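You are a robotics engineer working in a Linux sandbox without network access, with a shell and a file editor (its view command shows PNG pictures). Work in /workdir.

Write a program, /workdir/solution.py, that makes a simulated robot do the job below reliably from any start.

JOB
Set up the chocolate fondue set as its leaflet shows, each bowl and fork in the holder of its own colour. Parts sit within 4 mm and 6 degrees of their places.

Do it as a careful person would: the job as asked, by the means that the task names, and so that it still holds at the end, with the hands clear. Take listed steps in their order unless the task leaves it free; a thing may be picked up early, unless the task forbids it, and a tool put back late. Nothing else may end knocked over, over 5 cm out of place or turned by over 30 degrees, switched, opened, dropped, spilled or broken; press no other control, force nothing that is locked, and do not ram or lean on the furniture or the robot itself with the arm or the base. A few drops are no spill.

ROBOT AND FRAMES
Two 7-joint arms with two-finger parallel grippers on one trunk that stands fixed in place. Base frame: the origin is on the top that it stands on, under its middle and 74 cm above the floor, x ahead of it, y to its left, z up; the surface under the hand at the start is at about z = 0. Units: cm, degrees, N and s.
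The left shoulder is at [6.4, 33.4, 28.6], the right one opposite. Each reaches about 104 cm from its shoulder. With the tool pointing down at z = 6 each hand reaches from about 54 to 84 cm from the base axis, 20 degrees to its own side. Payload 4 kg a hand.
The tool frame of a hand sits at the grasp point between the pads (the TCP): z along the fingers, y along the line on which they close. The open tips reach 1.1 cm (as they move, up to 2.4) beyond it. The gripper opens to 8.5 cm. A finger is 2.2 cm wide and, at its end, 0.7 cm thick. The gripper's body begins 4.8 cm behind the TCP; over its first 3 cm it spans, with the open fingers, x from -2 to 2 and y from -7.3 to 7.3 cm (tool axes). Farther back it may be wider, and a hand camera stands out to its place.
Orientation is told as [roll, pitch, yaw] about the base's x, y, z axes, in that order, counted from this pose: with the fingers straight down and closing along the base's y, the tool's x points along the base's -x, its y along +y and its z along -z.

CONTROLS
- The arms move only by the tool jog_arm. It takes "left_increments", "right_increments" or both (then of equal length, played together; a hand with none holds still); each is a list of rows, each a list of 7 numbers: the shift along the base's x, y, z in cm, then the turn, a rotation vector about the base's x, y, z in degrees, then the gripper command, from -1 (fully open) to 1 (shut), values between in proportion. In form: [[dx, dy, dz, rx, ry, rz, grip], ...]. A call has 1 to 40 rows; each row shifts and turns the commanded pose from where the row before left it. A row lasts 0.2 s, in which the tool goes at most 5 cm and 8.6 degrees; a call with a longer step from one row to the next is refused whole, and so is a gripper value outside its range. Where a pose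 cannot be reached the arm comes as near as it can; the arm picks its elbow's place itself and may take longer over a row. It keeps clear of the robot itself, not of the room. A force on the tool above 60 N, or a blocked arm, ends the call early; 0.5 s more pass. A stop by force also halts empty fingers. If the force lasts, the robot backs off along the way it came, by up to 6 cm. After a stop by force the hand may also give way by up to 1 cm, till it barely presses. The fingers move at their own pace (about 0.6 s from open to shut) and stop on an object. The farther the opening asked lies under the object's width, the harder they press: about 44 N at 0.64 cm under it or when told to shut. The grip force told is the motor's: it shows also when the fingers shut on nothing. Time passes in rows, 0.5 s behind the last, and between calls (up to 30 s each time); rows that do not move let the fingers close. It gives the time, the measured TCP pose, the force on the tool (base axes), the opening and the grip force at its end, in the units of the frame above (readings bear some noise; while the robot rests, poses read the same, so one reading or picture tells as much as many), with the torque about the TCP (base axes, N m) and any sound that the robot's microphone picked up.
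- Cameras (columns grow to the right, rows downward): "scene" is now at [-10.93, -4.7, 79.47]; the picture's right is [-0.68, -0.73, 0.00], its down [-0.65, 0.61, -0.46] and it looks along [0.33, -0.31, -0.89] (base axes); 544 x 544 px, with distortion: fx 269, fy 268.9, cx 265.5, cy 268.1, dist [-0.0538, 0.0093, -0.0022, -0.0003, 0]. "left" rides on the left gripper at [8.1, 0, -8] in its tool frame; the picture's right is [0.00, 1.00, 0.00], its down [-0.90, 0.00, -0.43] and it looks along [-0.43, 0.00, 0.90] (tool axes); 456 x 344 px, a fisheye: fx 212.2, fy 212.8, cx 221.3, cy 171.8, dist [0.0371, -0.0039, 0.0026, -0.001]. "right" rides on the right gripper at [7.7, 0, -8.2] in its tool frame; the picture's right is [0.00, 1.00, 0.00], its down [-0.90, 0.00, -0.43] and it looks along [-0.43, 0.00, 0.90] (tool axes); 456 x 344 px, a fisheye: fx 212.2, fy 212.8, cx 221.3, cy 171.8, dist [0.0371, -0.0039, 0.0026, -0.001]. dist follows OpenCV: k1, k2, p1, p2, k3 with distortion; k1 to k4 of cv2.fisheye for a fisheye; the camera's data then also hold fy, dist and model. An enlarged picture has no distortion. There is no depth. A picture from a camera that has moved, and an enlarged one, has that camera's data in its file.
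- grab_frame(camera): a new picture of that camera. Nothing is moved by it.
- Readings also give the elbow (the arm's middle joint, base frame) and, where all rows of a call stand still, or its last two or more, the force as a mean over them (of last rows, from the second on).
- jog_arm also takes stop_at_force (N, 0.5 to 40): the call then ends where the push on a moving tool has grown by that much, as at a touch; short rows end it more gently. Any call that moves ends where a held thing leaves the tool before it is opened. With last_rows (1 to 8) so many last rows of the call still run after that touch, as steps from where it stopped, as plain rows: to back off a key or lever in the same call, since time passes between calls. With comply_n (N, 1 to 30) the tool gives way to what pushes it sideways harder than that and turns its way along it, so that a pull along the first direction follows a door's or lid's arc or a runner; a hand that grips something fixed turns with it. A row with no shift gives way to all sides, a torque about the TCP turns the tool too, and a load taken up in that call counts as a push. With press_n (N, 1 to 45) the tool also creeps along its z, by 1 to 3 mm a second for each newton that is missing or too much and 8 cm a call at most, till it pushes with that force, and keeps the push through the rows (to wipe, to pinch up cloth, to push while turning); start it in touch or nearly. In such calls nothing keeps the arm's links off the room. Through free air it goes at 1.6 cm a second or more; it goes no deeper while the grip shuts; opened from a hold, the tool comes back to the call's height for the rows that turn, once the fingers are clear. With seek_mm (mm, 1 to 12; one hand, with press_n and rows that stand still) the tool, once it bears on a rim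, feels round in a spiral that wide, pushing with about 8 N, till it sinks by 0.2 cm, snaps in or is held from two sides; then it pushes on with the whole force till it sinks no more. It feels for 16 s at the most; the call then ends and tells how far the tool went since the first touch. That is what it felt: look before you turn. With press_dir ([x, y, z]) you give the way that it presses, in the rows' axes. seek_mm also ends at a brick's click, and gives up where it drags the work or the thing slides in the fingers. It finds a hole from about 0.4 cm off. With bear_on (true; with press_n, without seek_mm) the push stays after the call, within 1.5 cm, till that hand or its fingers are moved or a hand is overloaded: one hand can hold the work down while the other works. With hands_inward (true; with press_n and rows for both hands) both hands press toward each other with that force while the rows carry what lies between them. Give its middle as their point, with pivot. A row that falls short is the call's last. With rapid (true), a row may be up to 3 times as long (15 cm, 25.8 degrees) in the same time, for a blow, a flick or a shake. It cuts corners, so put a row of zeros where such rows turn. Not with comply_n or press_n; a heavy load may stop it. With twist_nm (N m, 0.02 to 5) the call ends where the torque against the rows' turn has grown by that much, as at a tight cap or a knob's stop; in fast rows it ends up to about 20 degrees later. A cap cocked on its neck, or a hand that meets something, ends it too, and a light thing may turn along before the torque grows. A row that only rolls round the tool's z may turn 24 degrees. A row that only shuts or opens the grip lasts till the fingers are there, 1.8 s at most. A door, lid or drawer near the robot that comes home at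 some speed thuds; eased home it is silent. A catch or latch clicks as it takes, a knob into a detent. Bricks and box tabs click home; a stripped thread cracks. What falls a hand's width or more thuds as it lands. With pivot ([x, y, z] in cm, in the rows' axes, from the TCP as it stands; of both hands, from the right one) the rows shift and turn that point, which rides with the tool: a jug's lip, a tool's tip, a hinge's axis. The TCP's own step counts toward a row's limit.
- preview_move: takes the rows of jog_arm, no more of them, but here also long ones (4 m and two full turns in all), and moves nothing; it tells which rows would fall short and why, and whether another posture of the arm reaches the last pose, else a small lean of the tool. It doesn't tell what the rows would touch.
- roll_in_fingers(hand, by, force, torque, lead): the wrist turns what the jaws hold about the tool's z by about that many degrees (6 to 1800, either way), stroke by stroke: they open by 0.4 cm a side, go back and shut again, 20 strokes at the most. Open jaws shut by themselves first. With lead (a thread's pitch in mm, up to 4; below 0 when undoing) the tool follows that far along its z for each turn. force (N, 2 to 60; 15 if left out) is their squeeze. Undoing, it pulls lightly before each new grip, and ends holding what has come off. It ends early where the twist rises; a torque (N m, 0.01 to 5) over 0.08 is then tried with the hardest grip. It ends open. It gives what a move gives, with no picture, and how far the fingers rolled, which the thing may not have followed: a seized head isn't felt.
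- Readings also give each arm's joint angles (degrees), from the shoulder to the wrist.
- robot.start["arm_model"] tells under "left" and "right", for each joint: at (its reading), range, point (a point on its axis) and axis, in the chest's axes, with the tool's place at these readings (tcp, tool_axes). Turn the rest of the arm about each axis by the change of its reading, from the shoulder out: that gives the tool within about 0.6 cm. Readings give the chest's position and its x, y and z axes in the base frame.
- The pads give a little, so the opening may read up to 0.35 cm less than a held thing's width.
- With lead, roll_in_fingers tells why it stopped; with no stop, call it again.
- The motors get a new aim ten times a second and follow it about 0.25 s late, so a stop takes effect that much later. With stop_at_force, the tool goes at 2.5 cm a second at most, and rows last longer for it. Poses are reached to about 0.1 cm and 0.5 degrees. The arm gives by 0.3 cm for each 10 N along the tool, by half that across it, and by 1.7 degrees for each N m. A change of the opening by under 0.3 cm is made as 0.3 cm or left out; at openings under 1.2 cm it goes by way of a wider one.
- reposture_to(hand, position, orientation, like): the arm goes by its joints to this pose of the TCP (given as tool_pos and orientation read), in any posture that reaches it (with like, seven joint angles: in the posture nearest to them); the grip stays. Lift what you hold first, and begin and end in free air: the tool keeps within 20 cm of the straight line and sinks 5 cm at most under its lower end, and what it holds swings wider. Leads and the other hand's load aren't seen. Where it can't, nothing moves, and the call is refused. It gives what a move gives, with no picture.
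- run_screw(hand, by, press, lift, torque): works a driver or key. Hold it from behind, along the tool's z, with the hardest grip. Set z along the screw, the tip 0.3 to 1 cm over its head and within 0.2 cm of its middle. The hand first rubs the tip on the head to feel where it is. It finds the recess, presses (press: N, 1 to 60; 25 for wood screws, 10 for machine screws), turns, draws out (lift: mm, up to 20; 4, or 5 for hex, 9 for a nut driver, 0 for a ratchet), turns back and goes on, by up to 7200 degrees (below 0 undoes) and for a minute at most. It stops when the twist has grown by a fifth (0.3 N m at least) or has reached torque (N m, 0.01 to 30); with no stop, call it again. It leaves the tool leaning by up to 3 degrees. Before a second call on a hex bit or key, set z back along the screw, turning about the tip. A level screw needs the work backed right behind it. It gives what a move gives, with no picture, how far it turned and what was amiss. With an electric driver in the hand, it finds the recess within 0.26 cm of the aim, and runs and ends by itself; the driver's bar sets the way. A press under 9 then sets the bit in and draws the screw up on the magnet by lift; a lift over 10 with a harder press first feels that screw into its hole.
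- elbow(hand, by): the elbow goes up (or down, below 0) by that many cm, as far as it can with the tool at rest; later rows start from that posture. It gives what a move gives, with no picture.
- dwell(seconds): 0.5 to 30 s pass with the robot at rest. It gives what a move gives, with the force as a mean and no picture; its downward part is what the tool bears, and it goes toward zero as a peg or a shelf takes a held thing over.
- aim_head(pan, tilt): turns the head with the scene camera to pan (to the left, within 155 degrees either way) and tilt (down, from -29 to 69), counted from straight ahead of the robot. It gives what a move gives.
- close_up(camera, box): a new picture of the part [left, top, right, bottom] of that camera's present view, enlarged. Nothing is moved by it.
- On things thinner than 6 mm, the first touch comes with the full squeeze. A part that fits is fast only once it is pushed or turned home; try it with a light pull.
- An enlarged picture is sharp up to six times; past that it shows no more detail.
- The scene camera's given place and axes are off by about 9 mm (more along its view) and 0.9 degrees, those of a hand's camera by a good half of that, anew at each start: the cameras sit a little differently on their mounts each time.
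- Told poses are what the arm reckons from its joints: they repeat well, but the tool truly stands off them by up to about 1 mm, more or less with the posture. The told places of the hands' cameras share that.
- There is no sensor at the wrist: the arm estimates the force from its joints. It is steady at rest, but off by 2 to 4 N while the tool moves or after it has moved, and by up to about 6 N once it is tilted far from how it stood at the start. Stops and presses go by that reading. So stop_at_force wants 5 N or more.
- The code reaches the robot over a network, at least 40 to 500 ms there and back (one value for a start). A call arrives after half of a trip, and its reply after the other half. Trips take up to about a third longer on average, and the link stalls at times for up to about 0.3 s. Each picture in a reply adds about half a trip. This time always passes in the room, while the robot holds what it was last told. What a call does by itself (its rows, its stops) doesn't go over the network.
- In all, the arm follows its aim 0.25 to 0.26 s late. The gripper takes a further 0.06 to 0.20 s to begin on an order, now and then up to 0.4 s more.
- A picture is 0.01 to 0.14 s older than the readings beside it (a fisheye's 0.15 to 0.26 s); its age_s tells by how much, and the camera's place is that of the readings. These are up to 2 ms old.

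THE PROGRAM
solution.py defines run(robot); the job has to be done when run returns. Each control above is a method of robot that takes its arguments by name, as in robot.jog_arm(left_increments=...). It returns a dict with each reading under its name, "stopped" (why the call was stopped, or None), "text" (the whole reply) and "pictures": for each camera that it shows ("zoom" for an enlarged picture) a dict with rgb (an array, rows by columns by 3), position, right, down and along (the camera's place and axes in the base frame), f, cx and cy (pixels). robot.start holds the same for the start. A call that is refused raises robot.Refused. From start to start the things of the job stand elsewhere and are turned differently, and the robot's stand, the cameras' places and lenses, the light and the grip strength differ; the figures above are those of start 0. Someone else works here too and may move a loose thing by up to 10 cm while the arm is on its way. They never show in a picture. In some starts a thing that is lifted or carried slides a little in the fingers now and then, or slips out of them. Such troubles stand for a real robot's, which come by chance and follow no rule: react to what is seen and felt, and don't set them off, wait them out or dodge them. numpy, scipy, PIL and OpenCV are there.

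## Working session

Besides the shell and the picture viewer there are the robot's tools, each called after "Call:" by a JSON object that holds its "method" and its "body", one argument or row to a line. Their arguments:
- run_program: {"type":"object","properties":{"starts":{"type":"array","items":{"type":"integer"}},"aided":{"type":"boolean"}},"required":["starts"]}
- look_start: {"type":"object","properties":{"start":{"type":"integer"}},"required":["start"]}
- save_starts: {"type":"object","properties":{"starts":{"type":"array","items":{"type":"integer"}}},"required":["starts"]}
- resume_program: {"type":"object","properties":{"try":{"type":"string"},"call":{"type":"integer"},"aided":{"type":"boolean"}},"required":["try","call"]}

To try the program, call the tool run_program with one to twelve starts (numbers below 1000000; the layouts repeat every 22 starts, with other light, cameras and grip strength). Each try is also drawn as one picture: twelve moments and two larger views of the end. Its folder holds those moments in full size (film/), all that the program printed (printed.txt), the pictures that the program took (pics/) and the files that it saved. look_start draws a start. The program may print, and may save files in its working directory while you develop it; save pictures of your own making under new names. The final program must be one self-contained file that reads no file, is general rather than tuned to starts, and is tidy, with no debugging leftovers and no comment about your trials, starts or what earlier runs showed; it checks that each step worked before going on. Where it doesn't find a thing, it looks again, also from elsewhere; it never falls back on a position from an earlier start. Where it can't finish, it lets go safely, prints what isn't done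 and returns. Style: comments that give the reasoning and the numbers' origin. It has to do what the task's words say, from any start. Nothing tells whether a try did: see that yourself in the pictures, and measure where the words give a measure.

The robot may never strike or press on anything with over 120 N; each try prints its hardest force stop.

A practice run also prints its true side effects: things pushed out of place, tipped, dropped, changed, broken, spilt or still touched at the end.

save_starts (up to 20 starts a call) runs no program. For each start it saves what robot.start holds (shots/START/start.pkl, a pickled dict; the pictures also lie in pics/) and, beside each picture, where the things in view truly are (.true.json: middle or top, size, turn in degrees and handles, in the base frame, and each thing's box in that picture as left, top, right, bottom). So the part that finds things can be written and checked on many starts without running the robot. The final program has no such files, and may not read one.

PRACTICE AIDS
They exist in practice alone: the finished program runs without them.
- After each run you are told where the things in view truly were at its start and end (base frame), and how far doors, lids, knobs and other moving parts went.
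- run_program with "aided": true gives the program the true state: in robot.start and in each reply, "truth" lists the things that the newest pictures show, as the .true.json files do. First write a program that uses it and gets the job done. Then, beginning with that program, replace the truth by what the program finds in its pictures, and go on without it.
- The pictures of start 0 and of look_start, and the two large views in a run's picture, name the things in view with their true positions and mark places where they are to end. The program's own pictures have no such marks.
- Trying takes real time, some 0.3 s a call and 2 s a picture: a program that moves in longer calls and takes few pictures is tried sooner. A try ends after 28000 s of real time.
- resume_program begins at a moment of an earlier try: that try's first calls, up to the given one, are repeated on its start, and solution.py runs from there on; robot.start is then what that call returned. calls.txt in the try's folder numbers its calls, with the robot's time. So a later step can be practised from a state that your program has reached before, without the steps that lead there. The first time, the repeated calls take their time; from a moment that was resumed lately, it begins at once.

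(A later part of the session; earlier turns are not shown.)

```bash
cd /workdir; cat src/b_set.py src/f_parts.py
```

```text
# ------------------------------------------------------------------------------------ the fondue set

ALL, NEAR, FAR = 0, 1, -1    # the half of a circle that shows as an edge, seen from the camera
Circle = namedtuple('Circle', 'radius z side x y', defaults=(ALL, 0.0, 0.0))


class Shape:
    """A thing in its own frame: the origin is under its middle, z is up.

    solids: what it fills; circles and rods: what shows as edges; spots: (colour, points) pairs;
    landmarks: (x, y, shape) of round features to search for; symmetry: the least turn that
    leaves it the same, 0 if it is round.
    """

    def __init__(self, solids=(), circles=(), rods=(), spots=(), landmarks=None, symmetry=0):
        self.solids, self.circles, self.rods, self.spots = solids, circles, rods, spots
        self.landmarks, self.symmetry = landmarks or [(0, 0, self)], symmetry

    def outline(self, eye=None):
        """Edge points and their directions as seen from an eye; without one, the upper rims only."""
        edges = [(np.zeros((0, 3)), np.zeros((0, 3)), np.zeros(0, bool))]
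        for c in self.circles:
            out = around(1, 0, 16 if eye is None else int(20 + 14 * c.radius))
            ring = out * c.radius + (c.x, c.y, c.z)
            if eye is None:
                shown = np.full(len(out), c.side == ALL and c.z > 0.5)
            else:
                shown = (c.side == ALL) | (c.side * (unit(eye - ring) * out).sum(1) > 0.1)
            edges.append((ring[shown], np.cross(UP, out[shown]), np.full(shown.sum(), c.side != ALL)))
        for rod in self.rods if eye is not None else ():
            x, y, _ = rod.pose.inverse() @ eye
            radius, length = rod.half[0], rod.half[2]
            if np.hypot(x, y) > 1.5 * radius:
                heights = np.linspace(-length, length, int(3 + 8 * length))
                for side in np.array([1, -1]) * np.arccos(radius / np.hypot(x, y)):
                    t = np.arctan2(y, x) + side
                    line = radius * np.array([np.cos(t), np.sin(t), 0]) + np.outer(heights, UP)
                    edges.append((rod.pose @ line, np.tile(rod.pose.axis, (len(line), 1)), np.zeros(len(line), bool)))
        points, along, halved = map(np.concatenate, zip(*edges))
        shown = np.ones(len(points), bool)
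        for solid in self.solids if eye is not None else ():
            # Half circles may lie in a hollow, which the solid round them does not model.
            shown &= (solid.grown(-0.03).entry(eye, points) > 1) | halved & (solid.distance(points) < 0.1)
        return points[shown], along[shown]


def column(low, high, x=0.0, y=0.0):
    return np.c_[np.full(5, x), np.full(5, y), np.linspace(low, high, 5)]


# The board's x points to its front edge, the one between the red and the green holder.
BOARD_TOP = 1.6
BOWL_HOLDERS = {'blue': (-7.5, -9.5), 'red': (7.5, -9.5), 'yellow': (-7.5, 9.5), 'green': (7.5, 9.5)}
FORK_TUBES = {'blue': (-1.9, -11.2), 'red': (1.9, -11.2), 'yellow': (-1.9, 11.2), 'green': (1.9, 11.2)}
LEG_SOCKETS = around(5.2, 0, 3, first=60)[:, :2]

# The rack's x points from the row of forks to the row of legs.
RACK_TOP = 0.8
RACK_LEGS = [Pose((0, y, RACK_TOP)) for y in (-5, 0, 5)]
RACK_FORKS = {colour: Pose((-4.3, y, RACK_TOP))
              for colour, y in (('blue', -6.9), ('green', -2.3), ('yellow', 2.3), ('red', 6.9))}


def board_shape():
    solids = [block((-11, 11), (-13, 13), (0, BOARD_TOP - 0.05)), drum(2.85, BOARD_TOP, 2.1)]
    circles = [Circle(2.85, 2.1, FAR), Circle(2.85, BOARD_TOP, NEAR), Circle(2.45, BOARD_TOP, FAR),
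               Circle(2.45, 1.95, NEAR)]
    rods, spots, landmarks = [], [], []
    for colour, (x, y) in BOWL_HOLDERS.items():
        solids.append(drum(3.15, BOARD_TOP, 2.2, x, y))
        circles += [Circle(3.15, 2.2, ALL, x, y), Circle(3.15, BOARD_TOP, NEAR, x, y),
                    Circle(2.75, BOARD_TOP, FAR, x, y)]
        spots.append((colour, around(2.95, 2.0, 12, x, y)))
        if colour != 'yellow':    # too like the wood to be searched for
            rim = Shape(circles=[Circle(2.95, 2.0)], spots=[(colour, around(2.95, 2.0, 12))])
            landmarks.append((x, y, rim))
    for colour, (x, y) in FORK_TUBES.items():
        solids.append(drum(0.785, BOARD_TOP, 7.6, x, y))
        circles.append(Circle(0.785, 7.6, ALL, x, y))
        rods.append(drum(0.785, 2.0, 7.3, x, y))
        spots.append((colour, column(2.5, 7.0, x, y)))
    for x, y in LEG_SOCKETS:
        solids.append(drum(1.0, BOARD_TOP, 3.4, x, y))
        circles += [Circle(1.0, 3.4, FAR, x, y), Circle(1.0, BOARD_TOP, NEAR, x, y)]
        rods.append(drum(1.0, 1.9, 3.1, x, y))
    return Shape(solids, circles, rods, spots, landmarks, symmetry=360)


def bowl_shape(colour):
    return Shape([drum(2.7, 0, 3.2)], [Circle(2.7, 3.2), Circle(2.4, 3.2), Circle(2.7, 0.1)],
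                 [drum(2.7, 0.4, 2.9)], [(colour, around(2.5, 3.15, 12))])


def fork_shape(colour):
    """The handle has 2 mm chamfers. The prongs mirror their surroundings and give no sure edges."""
    return Shape([drum(0.6, 9.4, 15.3), drum(0.4, 9.2, 15.5), drum(0.2, 0, 9.2)],
                 [Circle(0.4, 15.5), Circle(0.6, 15.3), Circle(0.6, 9.4), Circle(0.4, 9.2)],
                 [drum(0.6, 9.7, 15.0), drum(0.2, 2.8, 8.7)], [(colour, column(10.0, 15.0))])


LEG = Shape([drum(0.6, 0, 7.5)], [Circle(0.6, 7.35, FAR), Circle(0.6, 0.15, NEAR)],
            [drum(0.6, 0.4, 7.1)], [('black', column(2.2, 7.0))])
CUP = Shape([drum(2.4, 0, 2.1)],
            [Circle(2.4, 2.1), Circle(2.1, 2.1, NEAR), Circle(1.95, 1.95, FAR), Circle(2.4, 0.05)],
            [drum(2.4, 0.4, 1.8)], [('plain', around(1.5, 2.0, 8))])
TEA_LIGHT = Shape([drum(1.9, 0, 1.55)], [Circle(1.9, 1.55), Circle(1.9, 0.05)],
                  [drum(1.9, 0.3, 1.3)], [('cream', around(1.2, 1.5, 8))])
# The ring's sockets lie under its white dots.
RING = Shape([drum(6.4, 1.2, 1.8)] + [drum(1.1, 0, 1.2, x, y) for x, y in LEG_SOCKETS],
             [Circle(6.4, 1.8, FAR), Circle(6.4, 1.2, NEAR), Circle(3.5, 1.6, NEAR), Circle(3.5, 1.2, FAR)]
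             + [Circle(0.5, 1.8, ALL, x, y) for x, y in LEG_SOCKETS],
             spots=[('black', around(4.2, 1.8, 6)), ('pale', around(5.2, 1.8, 3, first=60))],
             landmarks=[(0, 0, Shape(circles=[Circle(6.4, 1.5), Circle(3.5, 1.5)],
                                     spots=[('black', around(4.2, 1.8, 8))]))], symmetry=120)
# The pot's handle points along its x.
POT = Shape([drum(5.2, 2.0, 6.6), drum(4.2, 0, 2.0), bar((5.2, 0, 4.65), (10.0, 0, 4.65), 0.85)],
            [Circle(5.2, 6.6), Circle(4.8, 6.6)],
            [bar((5.8, 0, 4.65), (7.5, 0, 4.65), 0.85), bar((7.7, 0, 4.65), (9.5, 0, 4.65), 0.85)],
            [('orange', around(5.0, 6.6, 12)), ('orange', np.linspace((6.5, 0, 4.65), (9.4, 0, 4.65), 6))],
            landmarks=[(0, 0, Shape(circles=[Circle(5.2, 6.6), Circle(4.8, 6.6)],
                                    spots=[('orange', around(5.0, 6.6, 12))]))], symmetry=360)
LID = Shape([drum(5.3, 0, 0.83), drum(3.0, 0.83, 1.5), drum(1.1, 1.5, 3.6)],
            [Circle(5.3, 0.83), Circle(1.1, 3.5, FAR)], [drum(1.1, 2.7, 3.3)],
            [('orange', np.vstack([around(4.3, 1.0, 8), around(2.5, 1.4, 4)]))])
# The leaflet is 42 cm wide and leans back by 26 degrees from its lower edge.
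SHEET = Pose(R=turn(y=-26))
LEAFLET = Shape([SHEET @ block((-3, 0), (-21, 21), (0, 36))],
                rods=[SHEET @ bar(a, b, 0.01) for a, b in (((0, -21, 0.2), (0, 21, 0.2)),
                      ((0, -21, 0), (0, -21, 28)), ((0, 21, 0), (0, 21, 28)))])
BOARD = board_shape()
BOWLS = {colour: bowl_shape(colour) for colour in BOWL_HOLDERS}
FORKS = {colour: fork_shape(colour) for colour in FORK_TUBES}


def rack_shape(items=()):
    """The rack. Counting the (slot, shape) items that stand in it as part of it makes it easy to find."""
    tubes = [drum(0.8, RACK_TOP, 6.8, *slot.p[:2]) for slot in RACK_FORKS.values()]
    sockets = [drum(1.0, RACK_TOP, 2.0, *slot.p[:2]) for slot in RACK_LEGS]
    solids = [block((-6.8, 2.5), (-9.5, 9.5), (0, RACK_TOP - 0.05)), *tubes, *sockets]
    return Shape(solids + [slot @ solid for slot, shape in items for solid in shape.solids],
                 [Circle(s.half[0], s.pose.p[2] + s.half[2], ALL, *s.pose.p[:2]) for s in tubes + sockets],
                 tubes + [slot @ LEG.rods[0] for slot, shape in items if shape is LEG],
                 [(colour, slot @ points) for slot, shape in items for colour, points in shape.spots],
                 [(*slot.p[:2], Shape(spots=[(shape.spots[0][0], column(11, 16))]))
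                  for slot, shape in items if shape is not LEG], symmetry=360)


# ------------------------------------------------------------------------------- parts and their grips

# A way to hold a part: outer and inner radius of the wall between the fingers (inner 0: across the
# whole part), the heights of the fingertips and of the wall's top, and the most the hand may lean.
Hold = namedtuple('Hold', 'outer inner low top tilt')
# tool: its pose in the part's frame; kind: the same for grips that differ only by the part's symmetry;
# opening: that of the fingers as they come in; way: the direction in which the hand leaves.
Grip = namedtuple('Grip', 'tool width opening cost kind way', defaults=(UP,))


def pinch(hold, tilt, side=0):
    """The tool's pose for a hold on an upright part, closing along y, and the width that it holds."""
    # The piece of a leaning pad that is below the top reaches this far each way from the pad's
    # lowest corner; the part is centred on it. A pad is 2.2 cm wide.
    lean, bite, sign = np.radians(abs(tilt)), hold.top - hold.low, np.sign(tilt) or 1
    ahead, behind = min(2.2 * np.cos(lean), bite / (np.tan(lean) + 1e-9)), bite * np.tan(lean)
    width = 2 * hold.outer
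    if hold.inner:    # the flat inner pad spans a chord of the wall
        width = hold.outer - np.sqrt(hold.inner ** 2 - (ahead + behind) ** 2 / 4)
    corner = np.array([sign * (behind - ahead) / 2, side * (hold.outer - width / 2), hold.low])
    R = leaning(0, tilt)
    return Pose(corner - R @ (1.1 * sign, 0, fingertip(width)), R), round(width, 1)


def is_lying(pose):
    return angle_between(pose.axis, UP) > 40


class Thing:
    def __init__(self, name, shape):
        self.name, self.shape, self.pose = name, shape, None

    @property
    def solids(self):
        return [self.pose @ solid for solid in self.shape.solids] if self.pose else []

    @property
    def middle(self):
        return self.solids[0].pose.p

    def bounds(self, margin=0.0):
        return np.vstack([solid.grown(margin).skin(10) for solid in self.solids])


class Part(Thing):
    """seat: its place on the board; depth: how far it sinks in there; on: the part that carries it."""

    def __init__(self, name, shape, holds, seat, depth, on=None, slot=None):
        super().__init__(name, shape)
        self.holds, self.seat, self.depth, self.on = holds, Pose(seat), depth, on
        self.home = self.slot = slot    # its pose in the rack; slot only while it stands there
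        self.rest = None    # its measured pose on the board, once it is seated
        self.play = IN_RACK if slot else ON_TABLE
        self.radius = shape.solids[0].half[0]
        self.is_rod, self.can_lie = self.radius < 1, 2 * self.radius < FULL_OPENING
        self.skin = np.vstack([solid.skin(1.0) for solid in shape.solids])

    @property
    def is_untouched(self):
        return self.play in (IN_RACK, ON_TABLE)

    def standing_grips(self):
        for rank, hold in enumerate(self.holds):
            for tilt, side in grid(span(hold.tilt, 5), (1, -1) if hold.inner else (0,)):
                tool, width = pinch(hold, tilt, side)
                for azimuth in range(0, 360, 10):
                    turned = spun(azimuth) @ tool
                    if self.shape is not POT or abs(heading(turned.p)) > 50:    # clear of the handle
                        kind = rank, tilt, side, azimuth % (self.shape.symmetry or 10)
                        yield Grip(turned, width, width + 1.8, rank + (tilt / 25) ** 2, kind)

    def lying_grips(self, pose, rods, shares, bites):
        """Grips across the rods of a fallen part, at shares of their half length, the tips passing the axis by a bite.

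        A hand that leans by 45 degrees can stand the part up in one turn. Beside something tall
        it also tips sideways.
        """
        for rod, *kind in product(rods, shares, bites, range(0, 360, 30), span(54, 9), (0, 12, -12)):
            share, bite, yaw, tilt, roll = kind
            height = rod.pose.p[2] + share * rod.half[2]
            tool, width = pinch(Hold(rod.half[0], 0, -bite, max(0, -bite), tilt), tilt)
            frame = Pose(pose @ (height * UP), turn(z=heading(pose.axis) + yaw) @ turn(x=roll))
            tool = pose.inverse() @ frame @ tool
            if abs(tool.R[2, 1]) < 0.1:
                cost = (tilt / 25) ** 2 + (angle_between(tool.axis, -UP) / 25) ** 2 + abs(roll) / 4 - bite
                yield Grip(tool, width, width + 1.1, cost - height / 10 + 4 * (abs(share) > 1), (width, *kind))

    def grips(self, pose):
        """The ways to take the part at a pose, the plainest first."""
        grips = []
        if not is_lying(pose):
            # The fingers close about level, and a rod's lower end points the camera's way to be seen.
            grips = [grip for grip in self.standing_grips() if abs(pose.R[2] @ grip.tool.R[:, 1]) < 0.17
                     and not (self.is_rod and grip.tool.R[2, 0] > 0.01)]
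        elif self.is_rod:    # flat on the table, it leaves 0.6 cm under its axis
            grips = self.lying_grips(pose, self.shape.rods, (-1.15, -0.7, 0, 0.7, 1.15), (0.9, 0.4))
        elif self.can_lie:
            grips = self.lying_grips(pose, self.shape.rods, (-0.7, 0, 0.7), (0.9, 0))
        return sorted(grips, key=lambda grip: grip.cost)

    def straddles(self, pose):
        """Ways to set the fingertips on a lying rod, 0.85 cm apart so that it cannot roll from under them."""
        grips = self.lying_grips(pose, self.shape.rods[:1], (-0.8, 0, 0.8), (-0.42,))
        return [grip._replace(opening=0.85) for grip in grips]


def leaflet_steps():
    """The parts in the leaflet's order. The fingertips stay 0.25 cm or more above each holder's rim."""
    cup = Part('burner cup', CUP, [Hold(2.4, 0, 0.75, 2.1, 45)], (0, 0, BOARD_TOP), 0.5)
    light = Part('tea light', TEA_LIGHT, [Hold(1.9, 0, 0.8, 1.55, 40)], (0, 0, BOARD_TOP + 1.4), 0.7)
    legs = [Part(f'leg {i + 1}', LEG, [Hold(0.6, 0, 4.5, 7.5, 45)], (*LEG_SOCKETS[i], BOARD_TOP), 1.8,
                 slot=RACK_LEGS[i]) for i in range(3)]
    ring = Part('pot ring', RING, [Hold(6.4, 3.5, 0.35, 1.8, 25)], (0, 0, 7.9), 1.2)
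    # Beside the column and the ring there is room only for a hand that holds the bowl by its wall.
    bowls = [Part(f'{colour} bowl', BOWLS[colour], [Hold(2.7, 0, 1.1, 3.2, 45), Hold(2.7, 2.4, 1.5, 3.2, 40)],
                  (*place, BOARD_TOP), 0.6) for colour, place in BOWL_HOLDERS.items()]
    pot = Part('pot', POT, [Hold(5.2, 4.8, 4.0, 6.6, 30)], (0, 0, 9.1), 0.6, ring)
    lid = Part('lid', LID, [Hold(1.2, 0, 2.2, 3.6, 30)], (0, 0, 15.1), 0.6, pot)
    forks = [Part(f'{colour} fork', FORKS[colour], [Hold(0.6, 0, 12.2, 15.5, 45)], (*place, BOARD_TOP), 6.0,
                  slot=RACK_FORKS[colour]) for colour, place in FORK_TUBES.items()]
    return [cup, light, *legs, ring, *bowls, pot, lid, *forks]
```

```bash
cd /workdir; cat src/g_scene.py src/e_arm.py
```

```text
# ------------------------------------------------------------------------- knowing where things are

TABLE = block((-50, 100), (-150, 100), (-5, 0))
WORK_AREA = (-8, 50), (-92, 14)    # the right arm's share of the table, in x and y
# Azimuths, radius and height of the hand on two arcs round its column, from which it sees all that.
ARCS = ((-65, -32, 0, 32, 65), 36, 40), ((50, 17, -17, -50, -80), 42, 30)


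class Scene:
    """The things of the set, and the moves and looks that find and measure them."""

    def __init__(self, robot):
        self.arm, self.parts = Arm(robot), leaflet_steps()
        self.board, self.leaflet = Thing('board', BOARD), Thing('leaflet', LEAFLET)
        self.rack = Thing('rack', rack_shape())
        self.things = [self.board, self.leaflet, self.rack, *self.parts]
        # Room that unknown things may fill: at first the whole table, as high as the forks stand.
        self.unknown = block((-5, 50), (-95, 20), (0, 17))
        self.inner_table, self.favoured_yaw = None, 0
        self.load = self.grip = self.held = None    # the part in the hand, how it was taken, how it sits now

    def solids(self, *but):
        return [solid for thing in self.things if thing not in but for solid in thing.solids]

    def obstacles(self, *but):
        return [TABLE, self.unknown, *self.arm.fixed, *self.solids(self.load, *but)]

    # ---- moving about

    def awkwardness(self, tools, opening, solids):
        """What speaks against the hand being at these poses: strain and tight gaps. inf rules out."""
        strain = max(self.arm.strain(tool) for tool in tools)
        if strain >= 1 or any(abs(self.arm.polar(tool)[0][3]) > 155 for tool in tools):
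            return np.inf
        room = gaps(np.vstack([self.arm.body(tool, opening) for tool in tools]), solids, 2.0)
        # The table is known exactly, so coming near it costs nothing.
        return np.inf if room.min() < 0.1 else 3 * strain ** 2 + ((2.0 - room[1:]) ** 4).sum() / 4

    def travel(self, end):
        arm = self.arm
        if self.load:
            return arm.traverse(arm.route(end, self.obstacles(), self.grip.width, self.held @ self.load.skin), 2.0)
        if arm.is_wound:
            _, radius, height = ARCS[0]
            aloft = arm.from_polar((radius, np.clip(arm.polar(arm.aim)[0][1], -45, 45), height, 0), FINGERS_DOWN)
            with suppress(Setback):    # a wound arm may fall short of it
                arm.traverse(arm.route(aloft, self.obstacles(), arm.opening), 3.5)
            if arm.aim.p[2] > height - 10:
                arm.unwind()
        arm.traverse(arm.route(end, self.obstacles(), arm.opening), 3.5)

    def view_from(self, tool, region):
        """A list with the view from a pose, empty if the hand cannot get there."""
        with suppress(Setback):
            self.travel(tool)
            return self.arm.look(region)
        return []

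    def views_of(self, target, distance, yaws, region=None):
        """Look at a point from that far, as near as may be to each of the yaws (see Arm.polar)."""
        mount, solids, views = self.arm.told_mount, self.obstacles(), []
        ahead = mount @ (distance * unit(np.array([0, -0.15, 1])))    # above the fingers in the picture
        azimuth = heading(target - self.arm.shoulder)
        for yaw in yaws:
            best = np.inf, None
            for change, tilt in grid(span(180, 15), span(30, 10)):
                R = leaning(azimuth + 180 + yaw + change, tilt)
                tool = Pose(target - R @ ahead, R)
                eye = (tool @ mount).p
                # A thing in the line of sight or a like earlier view makes a place worth less.
                cost = abs(change) / 60 + abs(tilt) / 40 + sum(np.linalg.norm(eye - v.camera.p) < 8 for v in views)
                in_front = tool.p[0] > self.arm.shoulder[0]
                if cost < best[0] and in_front and all(solid.entry(eye, target) > 1 for solid in self.arm.fixed):
                    cost += 2 * any(solid.entry(eye, target) < 1 - 3 / distance for solid in solids)
                    best = cheapest(best, (cost + self.awkwardness([tool], FULL_OPENING, solids), tool))
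            if best[1]:
                views += self.view_from(best[1], region)
        return views

    def sweep(self, azimuths, radius, height):
        """Wide views from an arc round the column."""
        places = [(radius, azimuth, height, self.favoured_yaw / 2) for azimuth in azimuths]
        return [view for place in places for view in self.view_from(self.arm.from_polar(place, FINGERS_DOWN), None)]

    # ---- finding

    def room_at(self, places, *but):
        """How far each place is from the nearest thing."""
        room = np.full(len(places), np.inf)
        for solid in self.solids(*but) + self.arm.fixed:
            room = np.minimum(room, solid.distance(places))
        return room

    def riders(self, thing):
        """The parts that stand in the rack or on the board, with their poses there."""
        poses = [(part, part.slot if thing is self.rack else part.rest) for part in self.parts]
        return [(part, pose) for part, pose in poses if pose and thing in (self.rack, self.board)]

    def set_pose(self, thing, pose):
        thing.pose = pose
        for part, local in self.riders(thing):
            part.pose = pose @ local

    def find_standing(self, thing, views, area=WORK_AREA):
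        """Find a thing that stands on the table."""
        riders = self.riders(thing)
        family = [thing] + [part for part, _ in riders]
        shape = rack_shape([(slot, part.shape) for part, slot in riders]) if thing is self.rack else thing.shape
        places = grid(*(np.arange(*ends, 0.4) for ends in area), [0])
        found = search(shape, places[self.room_at(places + 0.4 * UP, *family) > 1], views, self.solids(*family))
        # The merit is the seen share of the outline times that of the colour, both 0.6 or more for
        # a part. The board and the rack need less: their thin edges blur, and nothing looks like them.
        if not found or found[0][0] < (0.33 if thing in self.parts else 0.13):
            return False
        self.set_pose(thing, found[0][1])
        return True

    def close_views(self, part):
        return self.views_of(part.middle, 23, (-60, 60), part.bounds(2.0))

    def lay_flat(self, part, views):
        """A rod that touches no other thing lies flat on the table, which is surer than pictures tell."""
        seen, body = part.pose, part.solids[0].pose
        if part.is_rod and is_lying(seen) and gaps(seen @ part.skin, self.solids(part), 1).min() > 0.4:
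            flat = Pose((*body.p[:2], part.radius), swing(body.axis, body.axis * (1, 1, 0)) @ body.R)
            part.pose, part.play = flat @ body.inverse() @ seen, LYING_FLAT
            if self.measure(part, views, part.play) < part.play.proof:
                part.pose, part.play = seen, FALLEN

    def shows_in_holder(self, part, pose, views):
        part.pose = pose
        return (bool(views) and self.measure(part, views, IN_SEAT) > 0.72 and np.linalg.norm(part.pose.p - pose.p) < 0.4
                and colour_match(part.shape, [part.pose], views, self.solids(part))[0] > 0.6)

    def find_fallen(self, part, views, area):
        """Find a part that may lie anyhow, on the table or on other things, and prove it from near by."""
        places = grid(*(np.arange(*ends, 0.5) for ends in area), np.arange(0.6, 18, 0.8))
        places = places[self.unknown.distance(places) > 0]
        if self.leaflet.pose:    # its drawings show the parts too
            places = places[(self.leaflet.solids[0].distance(places) > 2.5) | (places[:, 2] < 3)]
        part.play, others, tried = FALLEN, self.solids(part), []
        # The merit multiplies three shares, one of which falls to a third in near views. A leg has
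        # to do twice as well there, since the shadow along any edge looks like it.
        least = 0.13 if part.shape is LEG else 0.06
        for merit, part.pose in search_fallen(part.shape, places, views, others):
            if merit > 0.1 and len(tried) < 3 and all(np.linalg.norm(part.middle - place) > 4 for place in tried):
                tried.append(part.middle)
                near = self.close_views(part)
                nearby = places[np.linalg.norm(places - part.middle, axis=1) < 4]
                found = search_fallen(part.shape, nearby, near, others) if near else []
                if found and found[0][0] > least:
                    part.pose = found[0][1]
                    if self.measure(part, near, ROUGHLY_KNOWN) > FALLEN.proof:
                        self.lay_flat(part, near)
                        return True
        # It may have fallen right into a holder of its own colour, where that search overlooks it.
        for pose in [self.board.pose @ part.seat] + ([self.rack.pose @ part.home] if part.home else []):
            if self.shows_in_holder(part, pose, views) and self.shows_in_holder(part, pose, self.close_views(part)):
                return True
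        part.pose = None
        return False

    def look_for(self, thing, find, near=None):
        """Look round the place where a thing last was, then over the whole table, till find succeeds."""
        views = []
        if near is not None:
            views = self.views_of(near * (1, 1, 0), 34, (-70, 0, 70))
            if find(thing, views, [np.clip((at - 20, at + 20), *ends) for at, ends in zip(near, WORK_AREA)]):
                return
        for arc in ARCS[::-1]:
            views += self.sweep(*arc)
            if find(thing, views, WORK_AREA):
                return
        raise Setback(f'the {thing.name} was not found')

    def balance_white(self, views):
        """The table top is the greyest third of what lies at its height."""
        table = grid(np.arange(5, 45, 2.0), np.arange(-75, 0, 2.0), [0])
        colours = np.vstack([view.sample(view.rgb, view.project(table))[view.shows(table)] for view in views])
        greyness = colours.min(1) / (colours.max(1) + 0.1)
        self.arm.white = np.median(colours[greyness > np.percentile(greyness, 67)], 0)
        for view in views:
            view.white = self.arm.white

    def calibrate(self, views):
        """Fit the camera's true seat to the board, seen with the hand turned different ways."""
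        views += self.views_of(self.board.pose @ (BOARD_TOP * UP), 36, (70, 0, -70), self.board.bounds(1.5))
        told = views[0].camera
        self.board.pose, share = fit(BOARD, self.board.pose, views, [], UPRIGHT,
                                     reaches=(14, 10, 7, 5, 3, 2), seat_spread=(0.7,) * 6)
        if share < 0.4:
            raise Setback('the pictures do not agree on the board')
        self.arm.seat = self.arm.seat @ told.inverse() @ views[0].camera

    def survey(self):
        """Find the whole set before anything is touched."""
        views = self.sweep(*ARCS[0])
        if not views:
            raise Setback('the arm does not come over the table')
        self.balance_white(views)
        if not self.find_standing(self.board, views):
            self.look_for(self.board, self.find_standing)
        self.calibrate(views)
        # The leaflet stands behind the arm's column; it matters only as an obstacle.
        behind, steps = Pose((-2, -40, 0)), grid(span(6, 0.6), span(30, 0.6), [0], [0], [0], [0])
        (_, step), = edge_matches(LEAFLET, behind, steps, behind, views, [], 0.8)
        pose, share = fit(LEAFLET, behind.nudged(step, behind), views, [], UPRIGHT, reaches=(6, 4, 2.5))
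        self.leaflet.pose = pose if share > 0.5 else None
        # Large things first, as they hide small ones; a tea light can pass for the cup, but not the reverse.
        for thing in [self.rack] + [part for part in self.parts[::-1] if not part.slot]:
            if not self.find_standing(thing, views):
                self.look_for(thing, self.find_standing)
        # Other people's things, up to 14 cm high, begin left of the set, and the table ends right of it.
        ys = np.vstack([thing.bounds() for thing in (self.board, self.rack, *self.parts)])[:, 1]
        self.unknown = block((8, 50), (ys.max() + 2.5, 60), (0, 14))
        self.inner_table = block((5, 43), (ys.min() + 1, ys.max()), (-1, 20))

    # ---- measuring

    def measure(self, thing, views, play):
        """Set a thing's pose right from views; returns the share of its outline that was seen there."""
        if not thing.shape.symmetry:
            play = play._replace(search=play.search[:5] + (0,))
        pose, share = locate(thing.shape, thing.pose, views, self.solids(thing), play, Pose(thing.middle))
        if share > SEEN:
            self.set_pose(thing, pose)
        return share

    def measure_board(self, views):
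        self.set_pose(self.board, Pose(self.board.pose.p * (1, 1, 0), turn(z=heading(self.board.pose.R[:, 0]))))
        return self.measure(self.board, views, ON_TABLE._replace(search=(0.6, 0.6, 0, 0, 0, 0)))

    def measure_load(self, views):
        """Measure the part in the fingers, where it may have slid or swung about the closing line."""
        part, tool = self.load, views[0].tool
        pads = Pose(tool @ (0, 0, fingertip(self.grip.width) - 1), level(tool))
        pose, share = locate(part.shape, tool @ self.held, views, self.solids(part), IN_FINGERS, pads)
        if share > SEEN:
            self.held = tool.inverse() @ pose
        part.pose = tool @ self.held
        return share


class Setback(Exception):
    """A step did not work out; the part is looked for and the step is tried again."""


class Arm:
    """The right arm with its gripper and camera. It reaches the whole set alone."""

    def __init__(self, robot):
        start = robot.start
        self.robot, self.readings, self.lens = robot, start, start['pictures']['right']
        self.aim, self.opening = tool_pose(start), FULL_OPENING
        joints = np.array(start['arm_model']['right']['point'])
        self.shoulder = np.r_[joints[0, :2], joints[1, 2]] + start['chest position']
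        self.fixed = fixed_solids(self.shoulder)
        self.told_mounts = [self.aim.inverse() @ camera_pose(self.lens)]
        self.seat, self.white = Pose(), None    # the camera's offset from its told place; the table's colour

    # ---- reach

    def posture(self, tool):
        """Elbow and wrist with the elbow up, and the wrist's distance, bend and roll."""
        wrist = tool.p - HAND_LENGTH * tool.axis
        out = wrist - self.shoulder
        far = np.linalg.norm(out)
        along = (UPPER_ARM ** 2 - FOREARM ** 2 + far ** 2) / (2 * far)
        rise = np.sqrt(max(UPPER_ARM ** 2 - along ** 2, 0))
        elbow = self.shoulder + along * unit(out) + rise * unit(UP - out * out[2] / far ** 2)
        hinge = np.cross(tool.axis, wrist - elbow) @ tool.R
        roll = np.degrees(np.arctan2(-hinge[0], hinge[1]))
        return elbow, wrist, far, angle_between(wrist - elbow, tool.axis), roll

    def strain(self, tool):
        """0 for an easy pose, 1 or more at the limits.

        The elbow folds to a wrist distance of 24.3 cm and stretches to 73; the wrist bends by 117
        degrees, is singular when straight, and rolls by 175, of which the elbow's swivel takes 30.
        The elbow would meet the wall behind the table at x = -17, and it may swivel 6 cm that way.
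        """
        elbow, wrist, far, bend, roll = self.posture(tool)
        return max((29 - far) / 3.5, (far - 65) / 6, (22 - bend) / 12, (bend - 100) / 10, (abs(roll) - 110) / 35,
                   (20 - np.linalg.norm((wrist - self.shoulder)[:2])) / 6, (-5 - elbow[0]) / 4, 0)

    def body(self, tool, opening, load=np.zeros((0, 3))):
        """Points on the hand, on its load and round the forearm."""
        elbow, wrist = self.posture(tool)[:2]
        forearm = Pose(wrist, swing(UP, elbow - wrist)) @ FOREARM_POINTS
        return np.vstack([tool @ hand_points(opening), tool @ load, forearm])

    def polar(self, tool):
        """A pose as (radius, azimuth, height, yaw) round the arm's column, and its lean.

        The yaw counts from the camera being outside, where the last joint is in mid range.
        """
        out = tool.p - self.shoulder
        facing = heading(tool.R[:, 1]) - 90
        place = np.array([np.hypot(*out[:2]), heading(out), tool.p[2], wrap(facing - heading(out) - 180)])
        return place, turn(z=-facing) @ tool.R

    def from_polar(self, place, lean):
        radius, azimuth, height, yaw = place
        return Pose(turn(z=azimuth) @ (radius, 0, height) + self.shoulder * (1, 1, 0),
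                    turn(z=azimuth + yaw + 180) @ lean)

    def arch(self, end, height, bulge, upright):
        """A way that rises to a height, swings round the column that much farther out, and sinks."""
        (a, lean_a), (b, lean_b) = self.polar(self.aim), self.polar(end)
        roll = self.readings['right_joint angles'][6]
        a[3] = roll + wrap(a[3] - roll)
        tops = [(np.array([v[0] + bulge, v[1], max(height, v[2]), v[3]]), FINGERS_DOWN if upright else lean)
                for v, lean in ((a, lean_a), (b, lean_b))]
        corners = [(a, lean_a), *tops, (b, lean_b)]
        path = [self.aim]
        for (u, lean_u), (v, lean_v) in zip(corners, corners[1:]):
            lean = turn_vector(lean_v @ lean_u.T)
            dr, da, dz, dyaw = v - u
            length = np.linalg.norm([dr, np.radians(da) * max(u[0], v[0]), dz])
            count = int(np.ceil(max(length / 2.5, abs(da + dyaw) / 8, np.linalg.norm(lean) / 5) - 1e-6))
            path += [self.from_polar(u + s * (v - u), turn(*s * lean) @ lean_u)
                     for s in np.arange(1, count + 1) / max(count, 1)]
        return path

    def route(self, end, solids, opening, load=np.zeros((0, 3))):
        """The lowest and shortest arch to a pose that keeps 2 cm from everything, or what it can."""
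        def room(path):
            return gaps(np.vstack([self.body(tool, opening, load) for tool in path]), solids, 2.0)

        allowed = max(1, self.strain(self.aim), self.strain(end)) + 0.05
        # Loose things may have been moved meanwhile, so the empty hand passes over the tallest, the
        # pot. A load is carried low and 7 cm inside the table's edge, where a fall does least harm.
        floor = max(min(self.aim.p[2], end.p[2]), 0 if len(load) else 10)
        farthest = max(40, self.aim.p[0] + 1, end.p[0] + 1) if len(load) else np.inf
        arches = grid(np.arange(0, 45 - floor, 2.0), np.arange(-12, 25, 4.0), (0, 10))
        arches = arches[np.argsort(np.abs(arches) @ (2, 1, 1), kind='stable')]
        at_ends = room([self.aim, end])
        for margin in (2.0, 1.0, 0.5):
            for rise, bulge, upright in arches:
                path = self.arch(end, floor + rise, bulge, upright)
                if (all(tool.p[0] <= farthest and self.strain(tool) <= allowed for tool in path)
                        and (room(path) >= np.minimum(margin, at_ends) - 0.3).all()):
                    return path
        raise Setback('there is no free way')

    # ---- moving

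    def jog(self, rows, **options):
        """Run rows of shift and turn; False if they ended early."""
        grip = 1 - 2 * self.opening / FULL_OPENING
        for first in range(0, len(rows), 40):
            self.readings = self.robot.jog_arm(
                right_increments=[[*map(float, row), grip] for row in rows[first:first + 40]], **options)
            if self.readings['stopped'] or 'out of reach' in self.readings['text']:
                self.aim = self.tool
                return False
        return True

    @property
    def tool(self):
        return tool_pose(self.readings)

    def follow(self, path, pace=3.5, **options):
        """Run along poses at up to pace cm a row, easing in and out; False if it ended early."""
        path = [self.aim, *path]
        efforts = [max(np.linalg.norm(b.p - a.p) / pace, np.linalg.norm(turn_vector(b.R @ a.R.T)) / (2 * pace))
                   for a, b in zip(path, path[1:])]
        marks = np.cumsum([0, *efforts]) + 1e-9 * np.arange(len(path))
        ease = max(1.0, pace)    # rows to full speed, which makes 25 cm/s2
        speeds = np.ones(1)
        while speeds.sum() < marks[-1]:
            steps = np.arange(1, len(speeds) + 2)
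            speeds = np.minimum(1, np.minimum(steps, steps[::-1]) / ease)
        rows, last = [], self.aim
        for at in np.interp(np.cumsum(speeds) / speeds.sum() * marks[-1], marks, np.arange(len(path))):
            i = min(int(at), len(path) - 2)
            pose = between(path[i], path[i + 1], at - i)
            rows.append(np.r_[pose.p - last.p, turn_vector(pose.R @ last.R.T)])
            last = pose
        self.aim = path[-1]
        return self.jog(rows, **options)

    def move(self, *path, pace=2.0):
        if not self.follow(path, pace):
            raise Setback(self.readings['stopped'] or 'the arm fell short')

    def traverse(self, path, pace):
        """Follow a route in legs, raising the elbow after each, since it sags sideways in a swing.

        The legs are short beside the column, where a sagging elbow would meet the wall.
        """
        swung = abs(self.polar(path[-1])[0][1] - self.polar(path[0])[0][1])
        most = 70 if path[-1].p[0] > self.shoulder[0] else 15
        for leg in np.array_split(path, min(len(path), 1 + swung // most)):
            self.move(*leg, pace=pace)
            for _ in range(5):    # 0.8 cm under its top, the elbow has swivelled by 15 to 20 degrees
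                if self.posture(self.aim)[0][2] - self.readings['right_elbow'][2] > 0.8:
                    self.readings = self.robot.elbow(hand='right', by=20)

    @property
    def is_wound(self):
        """While the upper arm is upright, its two turning joints can creep round against each other."""
        return abs(self.readings['right_joint angles'][2]) > 90

    def unwind(self):
        """Turn both back. With the upper arm about upright, this hardly moves the hand."""
        _, azimuth, _, yaw = self.polar(self.aim)[0]
        with suppress(self.robot.Refused):    # the arm then goes on as it is
            self.readings = self.robot.reposture_to(
                hand='right', position=self.readings['right_tool_pos'], orientation=self.readings['right_orientation'],
                like=[float(azimuth), 7, 0, 82, 0, 92, float(yaw)])    # the plain posture on the high arc
        self.aim = self.tool

    def touch(self, *path, pace):
        """Go along poses till something is touched; False if it was.

        The force reading errs by up to 4 N either way in motion, so 7 N is the lightest touch that tells.
        """
        return self.follow(path, pace, stop_at_force=7)

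    def feel(self, *path, pace):
        """Like touch, downward, but a stop counts only if it comes again, which a false alarm does not."""
        stop = np.inf
        while not self.touch(*path, pace=pace):
            last, stop = stop, self.tool.p[2]
            if last - stop < 0.4 or stop - path[-1].p[2] < 0.5:
                return False
            path = [pose for pose in path if pose.p[2] < stop]
        return True

    def wipe(self, shift):
        """Draw the fingertips along while they press down with 8 N, and lift them off."""
        self.follow([self.aim.shifted(shift)], 0.4, press_n=8, press_dir=[0, 0, -1])
        self.set_opening(self.opening + 0.6)
        self.move(self.aim.shifted(3 * UP))
        self.aim = self.tool    # pressing has shifted the commanded pose

    def set_opening(self, opening):
        self.opening = float(np.clip(opening, 0, FULL_OPENING))
        self.jog([np.zeros(6)])

    @property
    def width(self):
        return self.readings['right_grip_width']

    # ---- looking

    @property
    def told_mount(self):
        """The camera's told place on the tool; single readings scatter by 0.1 degrees."""
        mean = Rotation.from_matrix([mount.R for mount in self.told_mounts]).mean()
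        return Pose(np.mean([mount.p for mount in self.told_mounts], 0), mean.as_matrix())

    def box_round(self, points):
        """The square of the fisheye picture that holds the points."""
        local = (self.aim @ self.told_mount @ self.seat).inverse() @ points
        angle = np.arctan2(np.hypot(local[:, 0], local[:, 1]), local[:, 2])
        bent = angle * np.polyval([*self.lens['dist'][::-1], 1], angle ** 2)
        pixels = unit(local[:, :2]) * bent[:, None] * self.lens['f'] + (self.lens['cx'], self.lens['cy'])
        size = np.array(self.lens['rgb'].shape[1::-1])
        size[1] = min(size[1], 280)    # lower down there is only the hand
        low, high = np.clip(pixels.min(0), 0, size), np.clip(pixels.max(0), 0, size)
        half = np.clip((high - low).max() / 2, 40, 140)    # sharp to six times, undistorted to 90 degrees
        middle = np.clip((low + high) / 2, half, size - half)
        return [int(v) for v in (*middle - half, *middle + half)]

    def look(self, *regions):
        """A view of each set of points; None stands for the wide view past the fingers."""
        # The arm creeps on after a move, and a picture is 0.25 s older than its told pose.
        self.readings = self.robot.dwell(seconds=0.8)
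        views = []
        for points in regions:
            box = [int(self.lens['cx']) - 140, 0, int(self.lens['cx']) + 140, 250]
            reply = self.robot.close_up(camera='right', box=box if points is None else self.box_round(points))
            picture = reply['pictures']['zoom']
            told = camera_pose(picture)
            self.told_mounts.append(self.tool.inverse() @ told)
            tool = told @ self.told_mount.inverse()
            screens = [tool @ solid.grown(0.2) for solid in finger_solids(self.width)] + self.fixed
            views.append(View(picture, told @ self.seat, tool, screens, self.white))
        return views


def park_left_arm(robot):
    """Swing the left arm about its own column till it points straight ahead, out of the way."""
    start = robot.start
    axis = np.array(start['arm_model']['left']['point'][0]) + start['chest position']
    out = (np.array(start['left_tool_pos']) - axis) * (1, 1, 0)
    count = int(abs(heading(out)) / 3.5) + 1    # 3.5 degrees keep a row under 5 cm at full reach
    step = -heading(out) / count
    places = [turn(z=i * step) @ out for i in range(count + 1)]
    robot.jog_arm(left_increments=[[*map(float, b - a), 0, 0, float(step), -1] for a, b in zip(places, places[1:])])
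```

```bash
cd /workdir; cat mk.sh; ls dev; cat dev/sum.sh; cat dev/replay.py; cat /tmp/sf.py; cat dev/debug*.py 2>/dev/null | head -150
```

```text
#!/bin/sh
cd /workdir; cat src/[a-z]_*.py > solution.py
[ "$1" = final ] || { echo "_FORCE = '$1'"; cat dev/hook.py; } >> solution.py
python3 -m py_compile solution.py && wc -l solution.py
__pycache__
ba.py
ba2.py
ba3.py
ba4.py
ba_board.py
cam.py
ed.py
ex.py
hook.py
kin.py
lg.sh
lib.py
mont.py
near.py
rect.py
reg.py
replay.py
resume.py
sum.sh
#!/bin/sh
for d in /workdir/runs/$1*; do echo $(basename $d) puts $(grep -c PUT $d/log.txt) $(grep PUT $d/log.txt | tail -1 | sed 's/.* t=/t=/') touches $(grep -c 'jog.*force on the tool' $d/log.txt); grep -E 'DROP|REFIND|ASIDE|!! |Error|^==|SEAT.*False' $d/log.txt | sed -e 's/  */ /g' | cut -c1-${2:-170} | awk '/^==/{last=$2" "$3" "$4; next} {print "   ["last"]", $0}'; done
"dev: rebuild views from a run's recording"
import sys;sys.path.insert(0,'/workdir/dev')
from lib import *
import re
def stream(path):
    f=open(path,'rb')
    while True:
        try: yield pickle.load(f)
        except EOFError: return
class Run:
    def __init__(s,d):
        s.d=d=glob.glob('/workdir/runs/%s*'%d)[0]; s.calls=list(stream(d+'/rec.pkl')); st=s.calls[0][2]
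        m=re.search(r'seat \[(.*?)\] \[(.*?)\]',open(d+'/log.txt').read())
        s.seat=Pose([float(x) for x in m[1].split()],turn(*[float(x) for x in m[2].split()]))
        s.mount=tool_pose(st).inverse()@camera_pose(st['pictures']['right'])
    def view(s,n):
        pic=s.calls[n][2]['pictures']['zoom']; told=camera_pose(pic); tool=told@s.mount.inverse()
        w=[c[2]['right_grip_width'] for c in s.calls[:n+1] if 'right_grip_width' in c[2]][-1]
        return View(pic,told@s.seat,tool,[tool@x.grown(.2) for x in finger_solids(w)],np.ones(3,'f')*.6)
    def truth(s,n,name): return [t for t in s.calls[n][2].get('truth',[]) if t['name']==name]
class Player:
    "plays a recording back to the program, as long as it makes the same calls"
    class Refused(Exception): pass
    def __init__(s,d): s.run=Run(d); s.start=s.run.calls[0][2]; s.n=0
    def __getattr__(s,name):
        def call(**k):
            s.n+=1
            if s.n>=len(s.run.calls) or s.run.calls[s.n][0]!=name: raise EOFError((s.n,name))
            return s.run.calls[s.n][2]
        return call
def P_(t): return None if t is None else Pose(*t)
def cases(d):
    r=Run(d); out=[]
    for c in stream(r.d+'/cases.pkl'):
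        c['run']=r; c['n']=c['views'][-1][0]; out.append(c)
    return out
def restore(c):
    r=c['run']; p=Player.__new__(Player); p.run=r; p.start=r.calls[0][2]; j=Job(p); j.arm.white=c['white']; j.arm.seat=r.seat
    for t in j.things: t.pose=P_(c['poses'].get(t.name))
    if 'slots' in c:
        for q in j.parts: q.slot=q.slot if q.name in c['slots'] else None; q.rest=P_(c['rests'][q.name])
        j.unknown,=[Solid(P_(a),h,k) for a,h,k in c['unknown']]
    j.inner_table=block((5,43),(-78,j.unknown.pose.p[1]-j.unknown.half[1]-2.5),(-1,20))
    V=[View(r.calls[n][2]['pictures']['zoom'],P_(cam),P_(tool),[Solid(P_(a),h,k) for a,h,k in scr],c['white']) for n,scr,cam,tool in c['views']]
    thing=[t for t in j.things if t.name==c['name']][0]
    if c['kind']=='measure_load': j.load=thing; j.held=P_(c['held']); j.grip=Grip(None,c['width'],0,0,None)
    return j,thing,V
import sys;sys.path.insert(0,'/workdir/dev')
from replay import *
NAMES={'pot':'fondue pot','lid':'fondue pot lid'}
def tname(n):
    n=NAMES.get(n,n).replace(' bowl',' dip bowl').replace(' fork',' fondue fork')
    return 'stand leg' if n.startswith('leg') else n
L={'015_start2':[47,95,143,179,270,318,349,385,489,537,585,639,725,773,922,989,1086,1116,1290],'015_start7':[47,95,143,175,211,470,508,574,622,670,725,756,910,946,1249,1297,1333,1640],'017_start10':[369,405,438,457],'017_start11':[330]}
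if len(sys.argv)>2: L={d:None for d in sys.argv[2:]}
for d,ns in L.items():
    for c in cases(d):
        if c['kind']!='find_fallen' or ns and c['n'] not in ns or not re.search(sys.argv[1],c['name']+' %d'%c['n']): continue
        T=[t for v in c['views'] for t in c['run'].truth(v[0],tname(c['name']))]
        T=list({tuple(t['centre']):t for t in T}.values())
        j,t,V=restore(c); t0=time.time()
        places=grid(*(np.arange(*e,0.5) for e in c['args'][0]),np.arange(0.6,18,0.8))
        F=search_fallen(t.shape,places,V,j.solids(t)); h=max(s.pose.p[2]+s.half[2] for s in t.shape.solids)/2
        def e(p):
            if not T: return '?%s'%(p@(h*UP)).round(0)
            x=min(T,key=lambda x:np.linalg.norm(p@(h*UP)-x['centre'])); dist=np.linalg.norm(p@(h*UP)-x['centre']); dt=angle_between(p.axis,UP)-x['tilt']
            return 'ok%.1f/%.0f'%(dist,dt) if dist<1 else 'X%s'%(p@(h*UP)).round(0)
        U=[]
        for m,p in F:
            if all(np.linalg.norm(p.p-q.p)>1 for _,q in U): U.append((m,p))
        print(d[9:],c['n'],c['name'],len(V),'%.0fs'%(time.time()-t0),' '.join('%.2f %s'%(m,e(p)) for m,p in U[:3]),flush=True)
```

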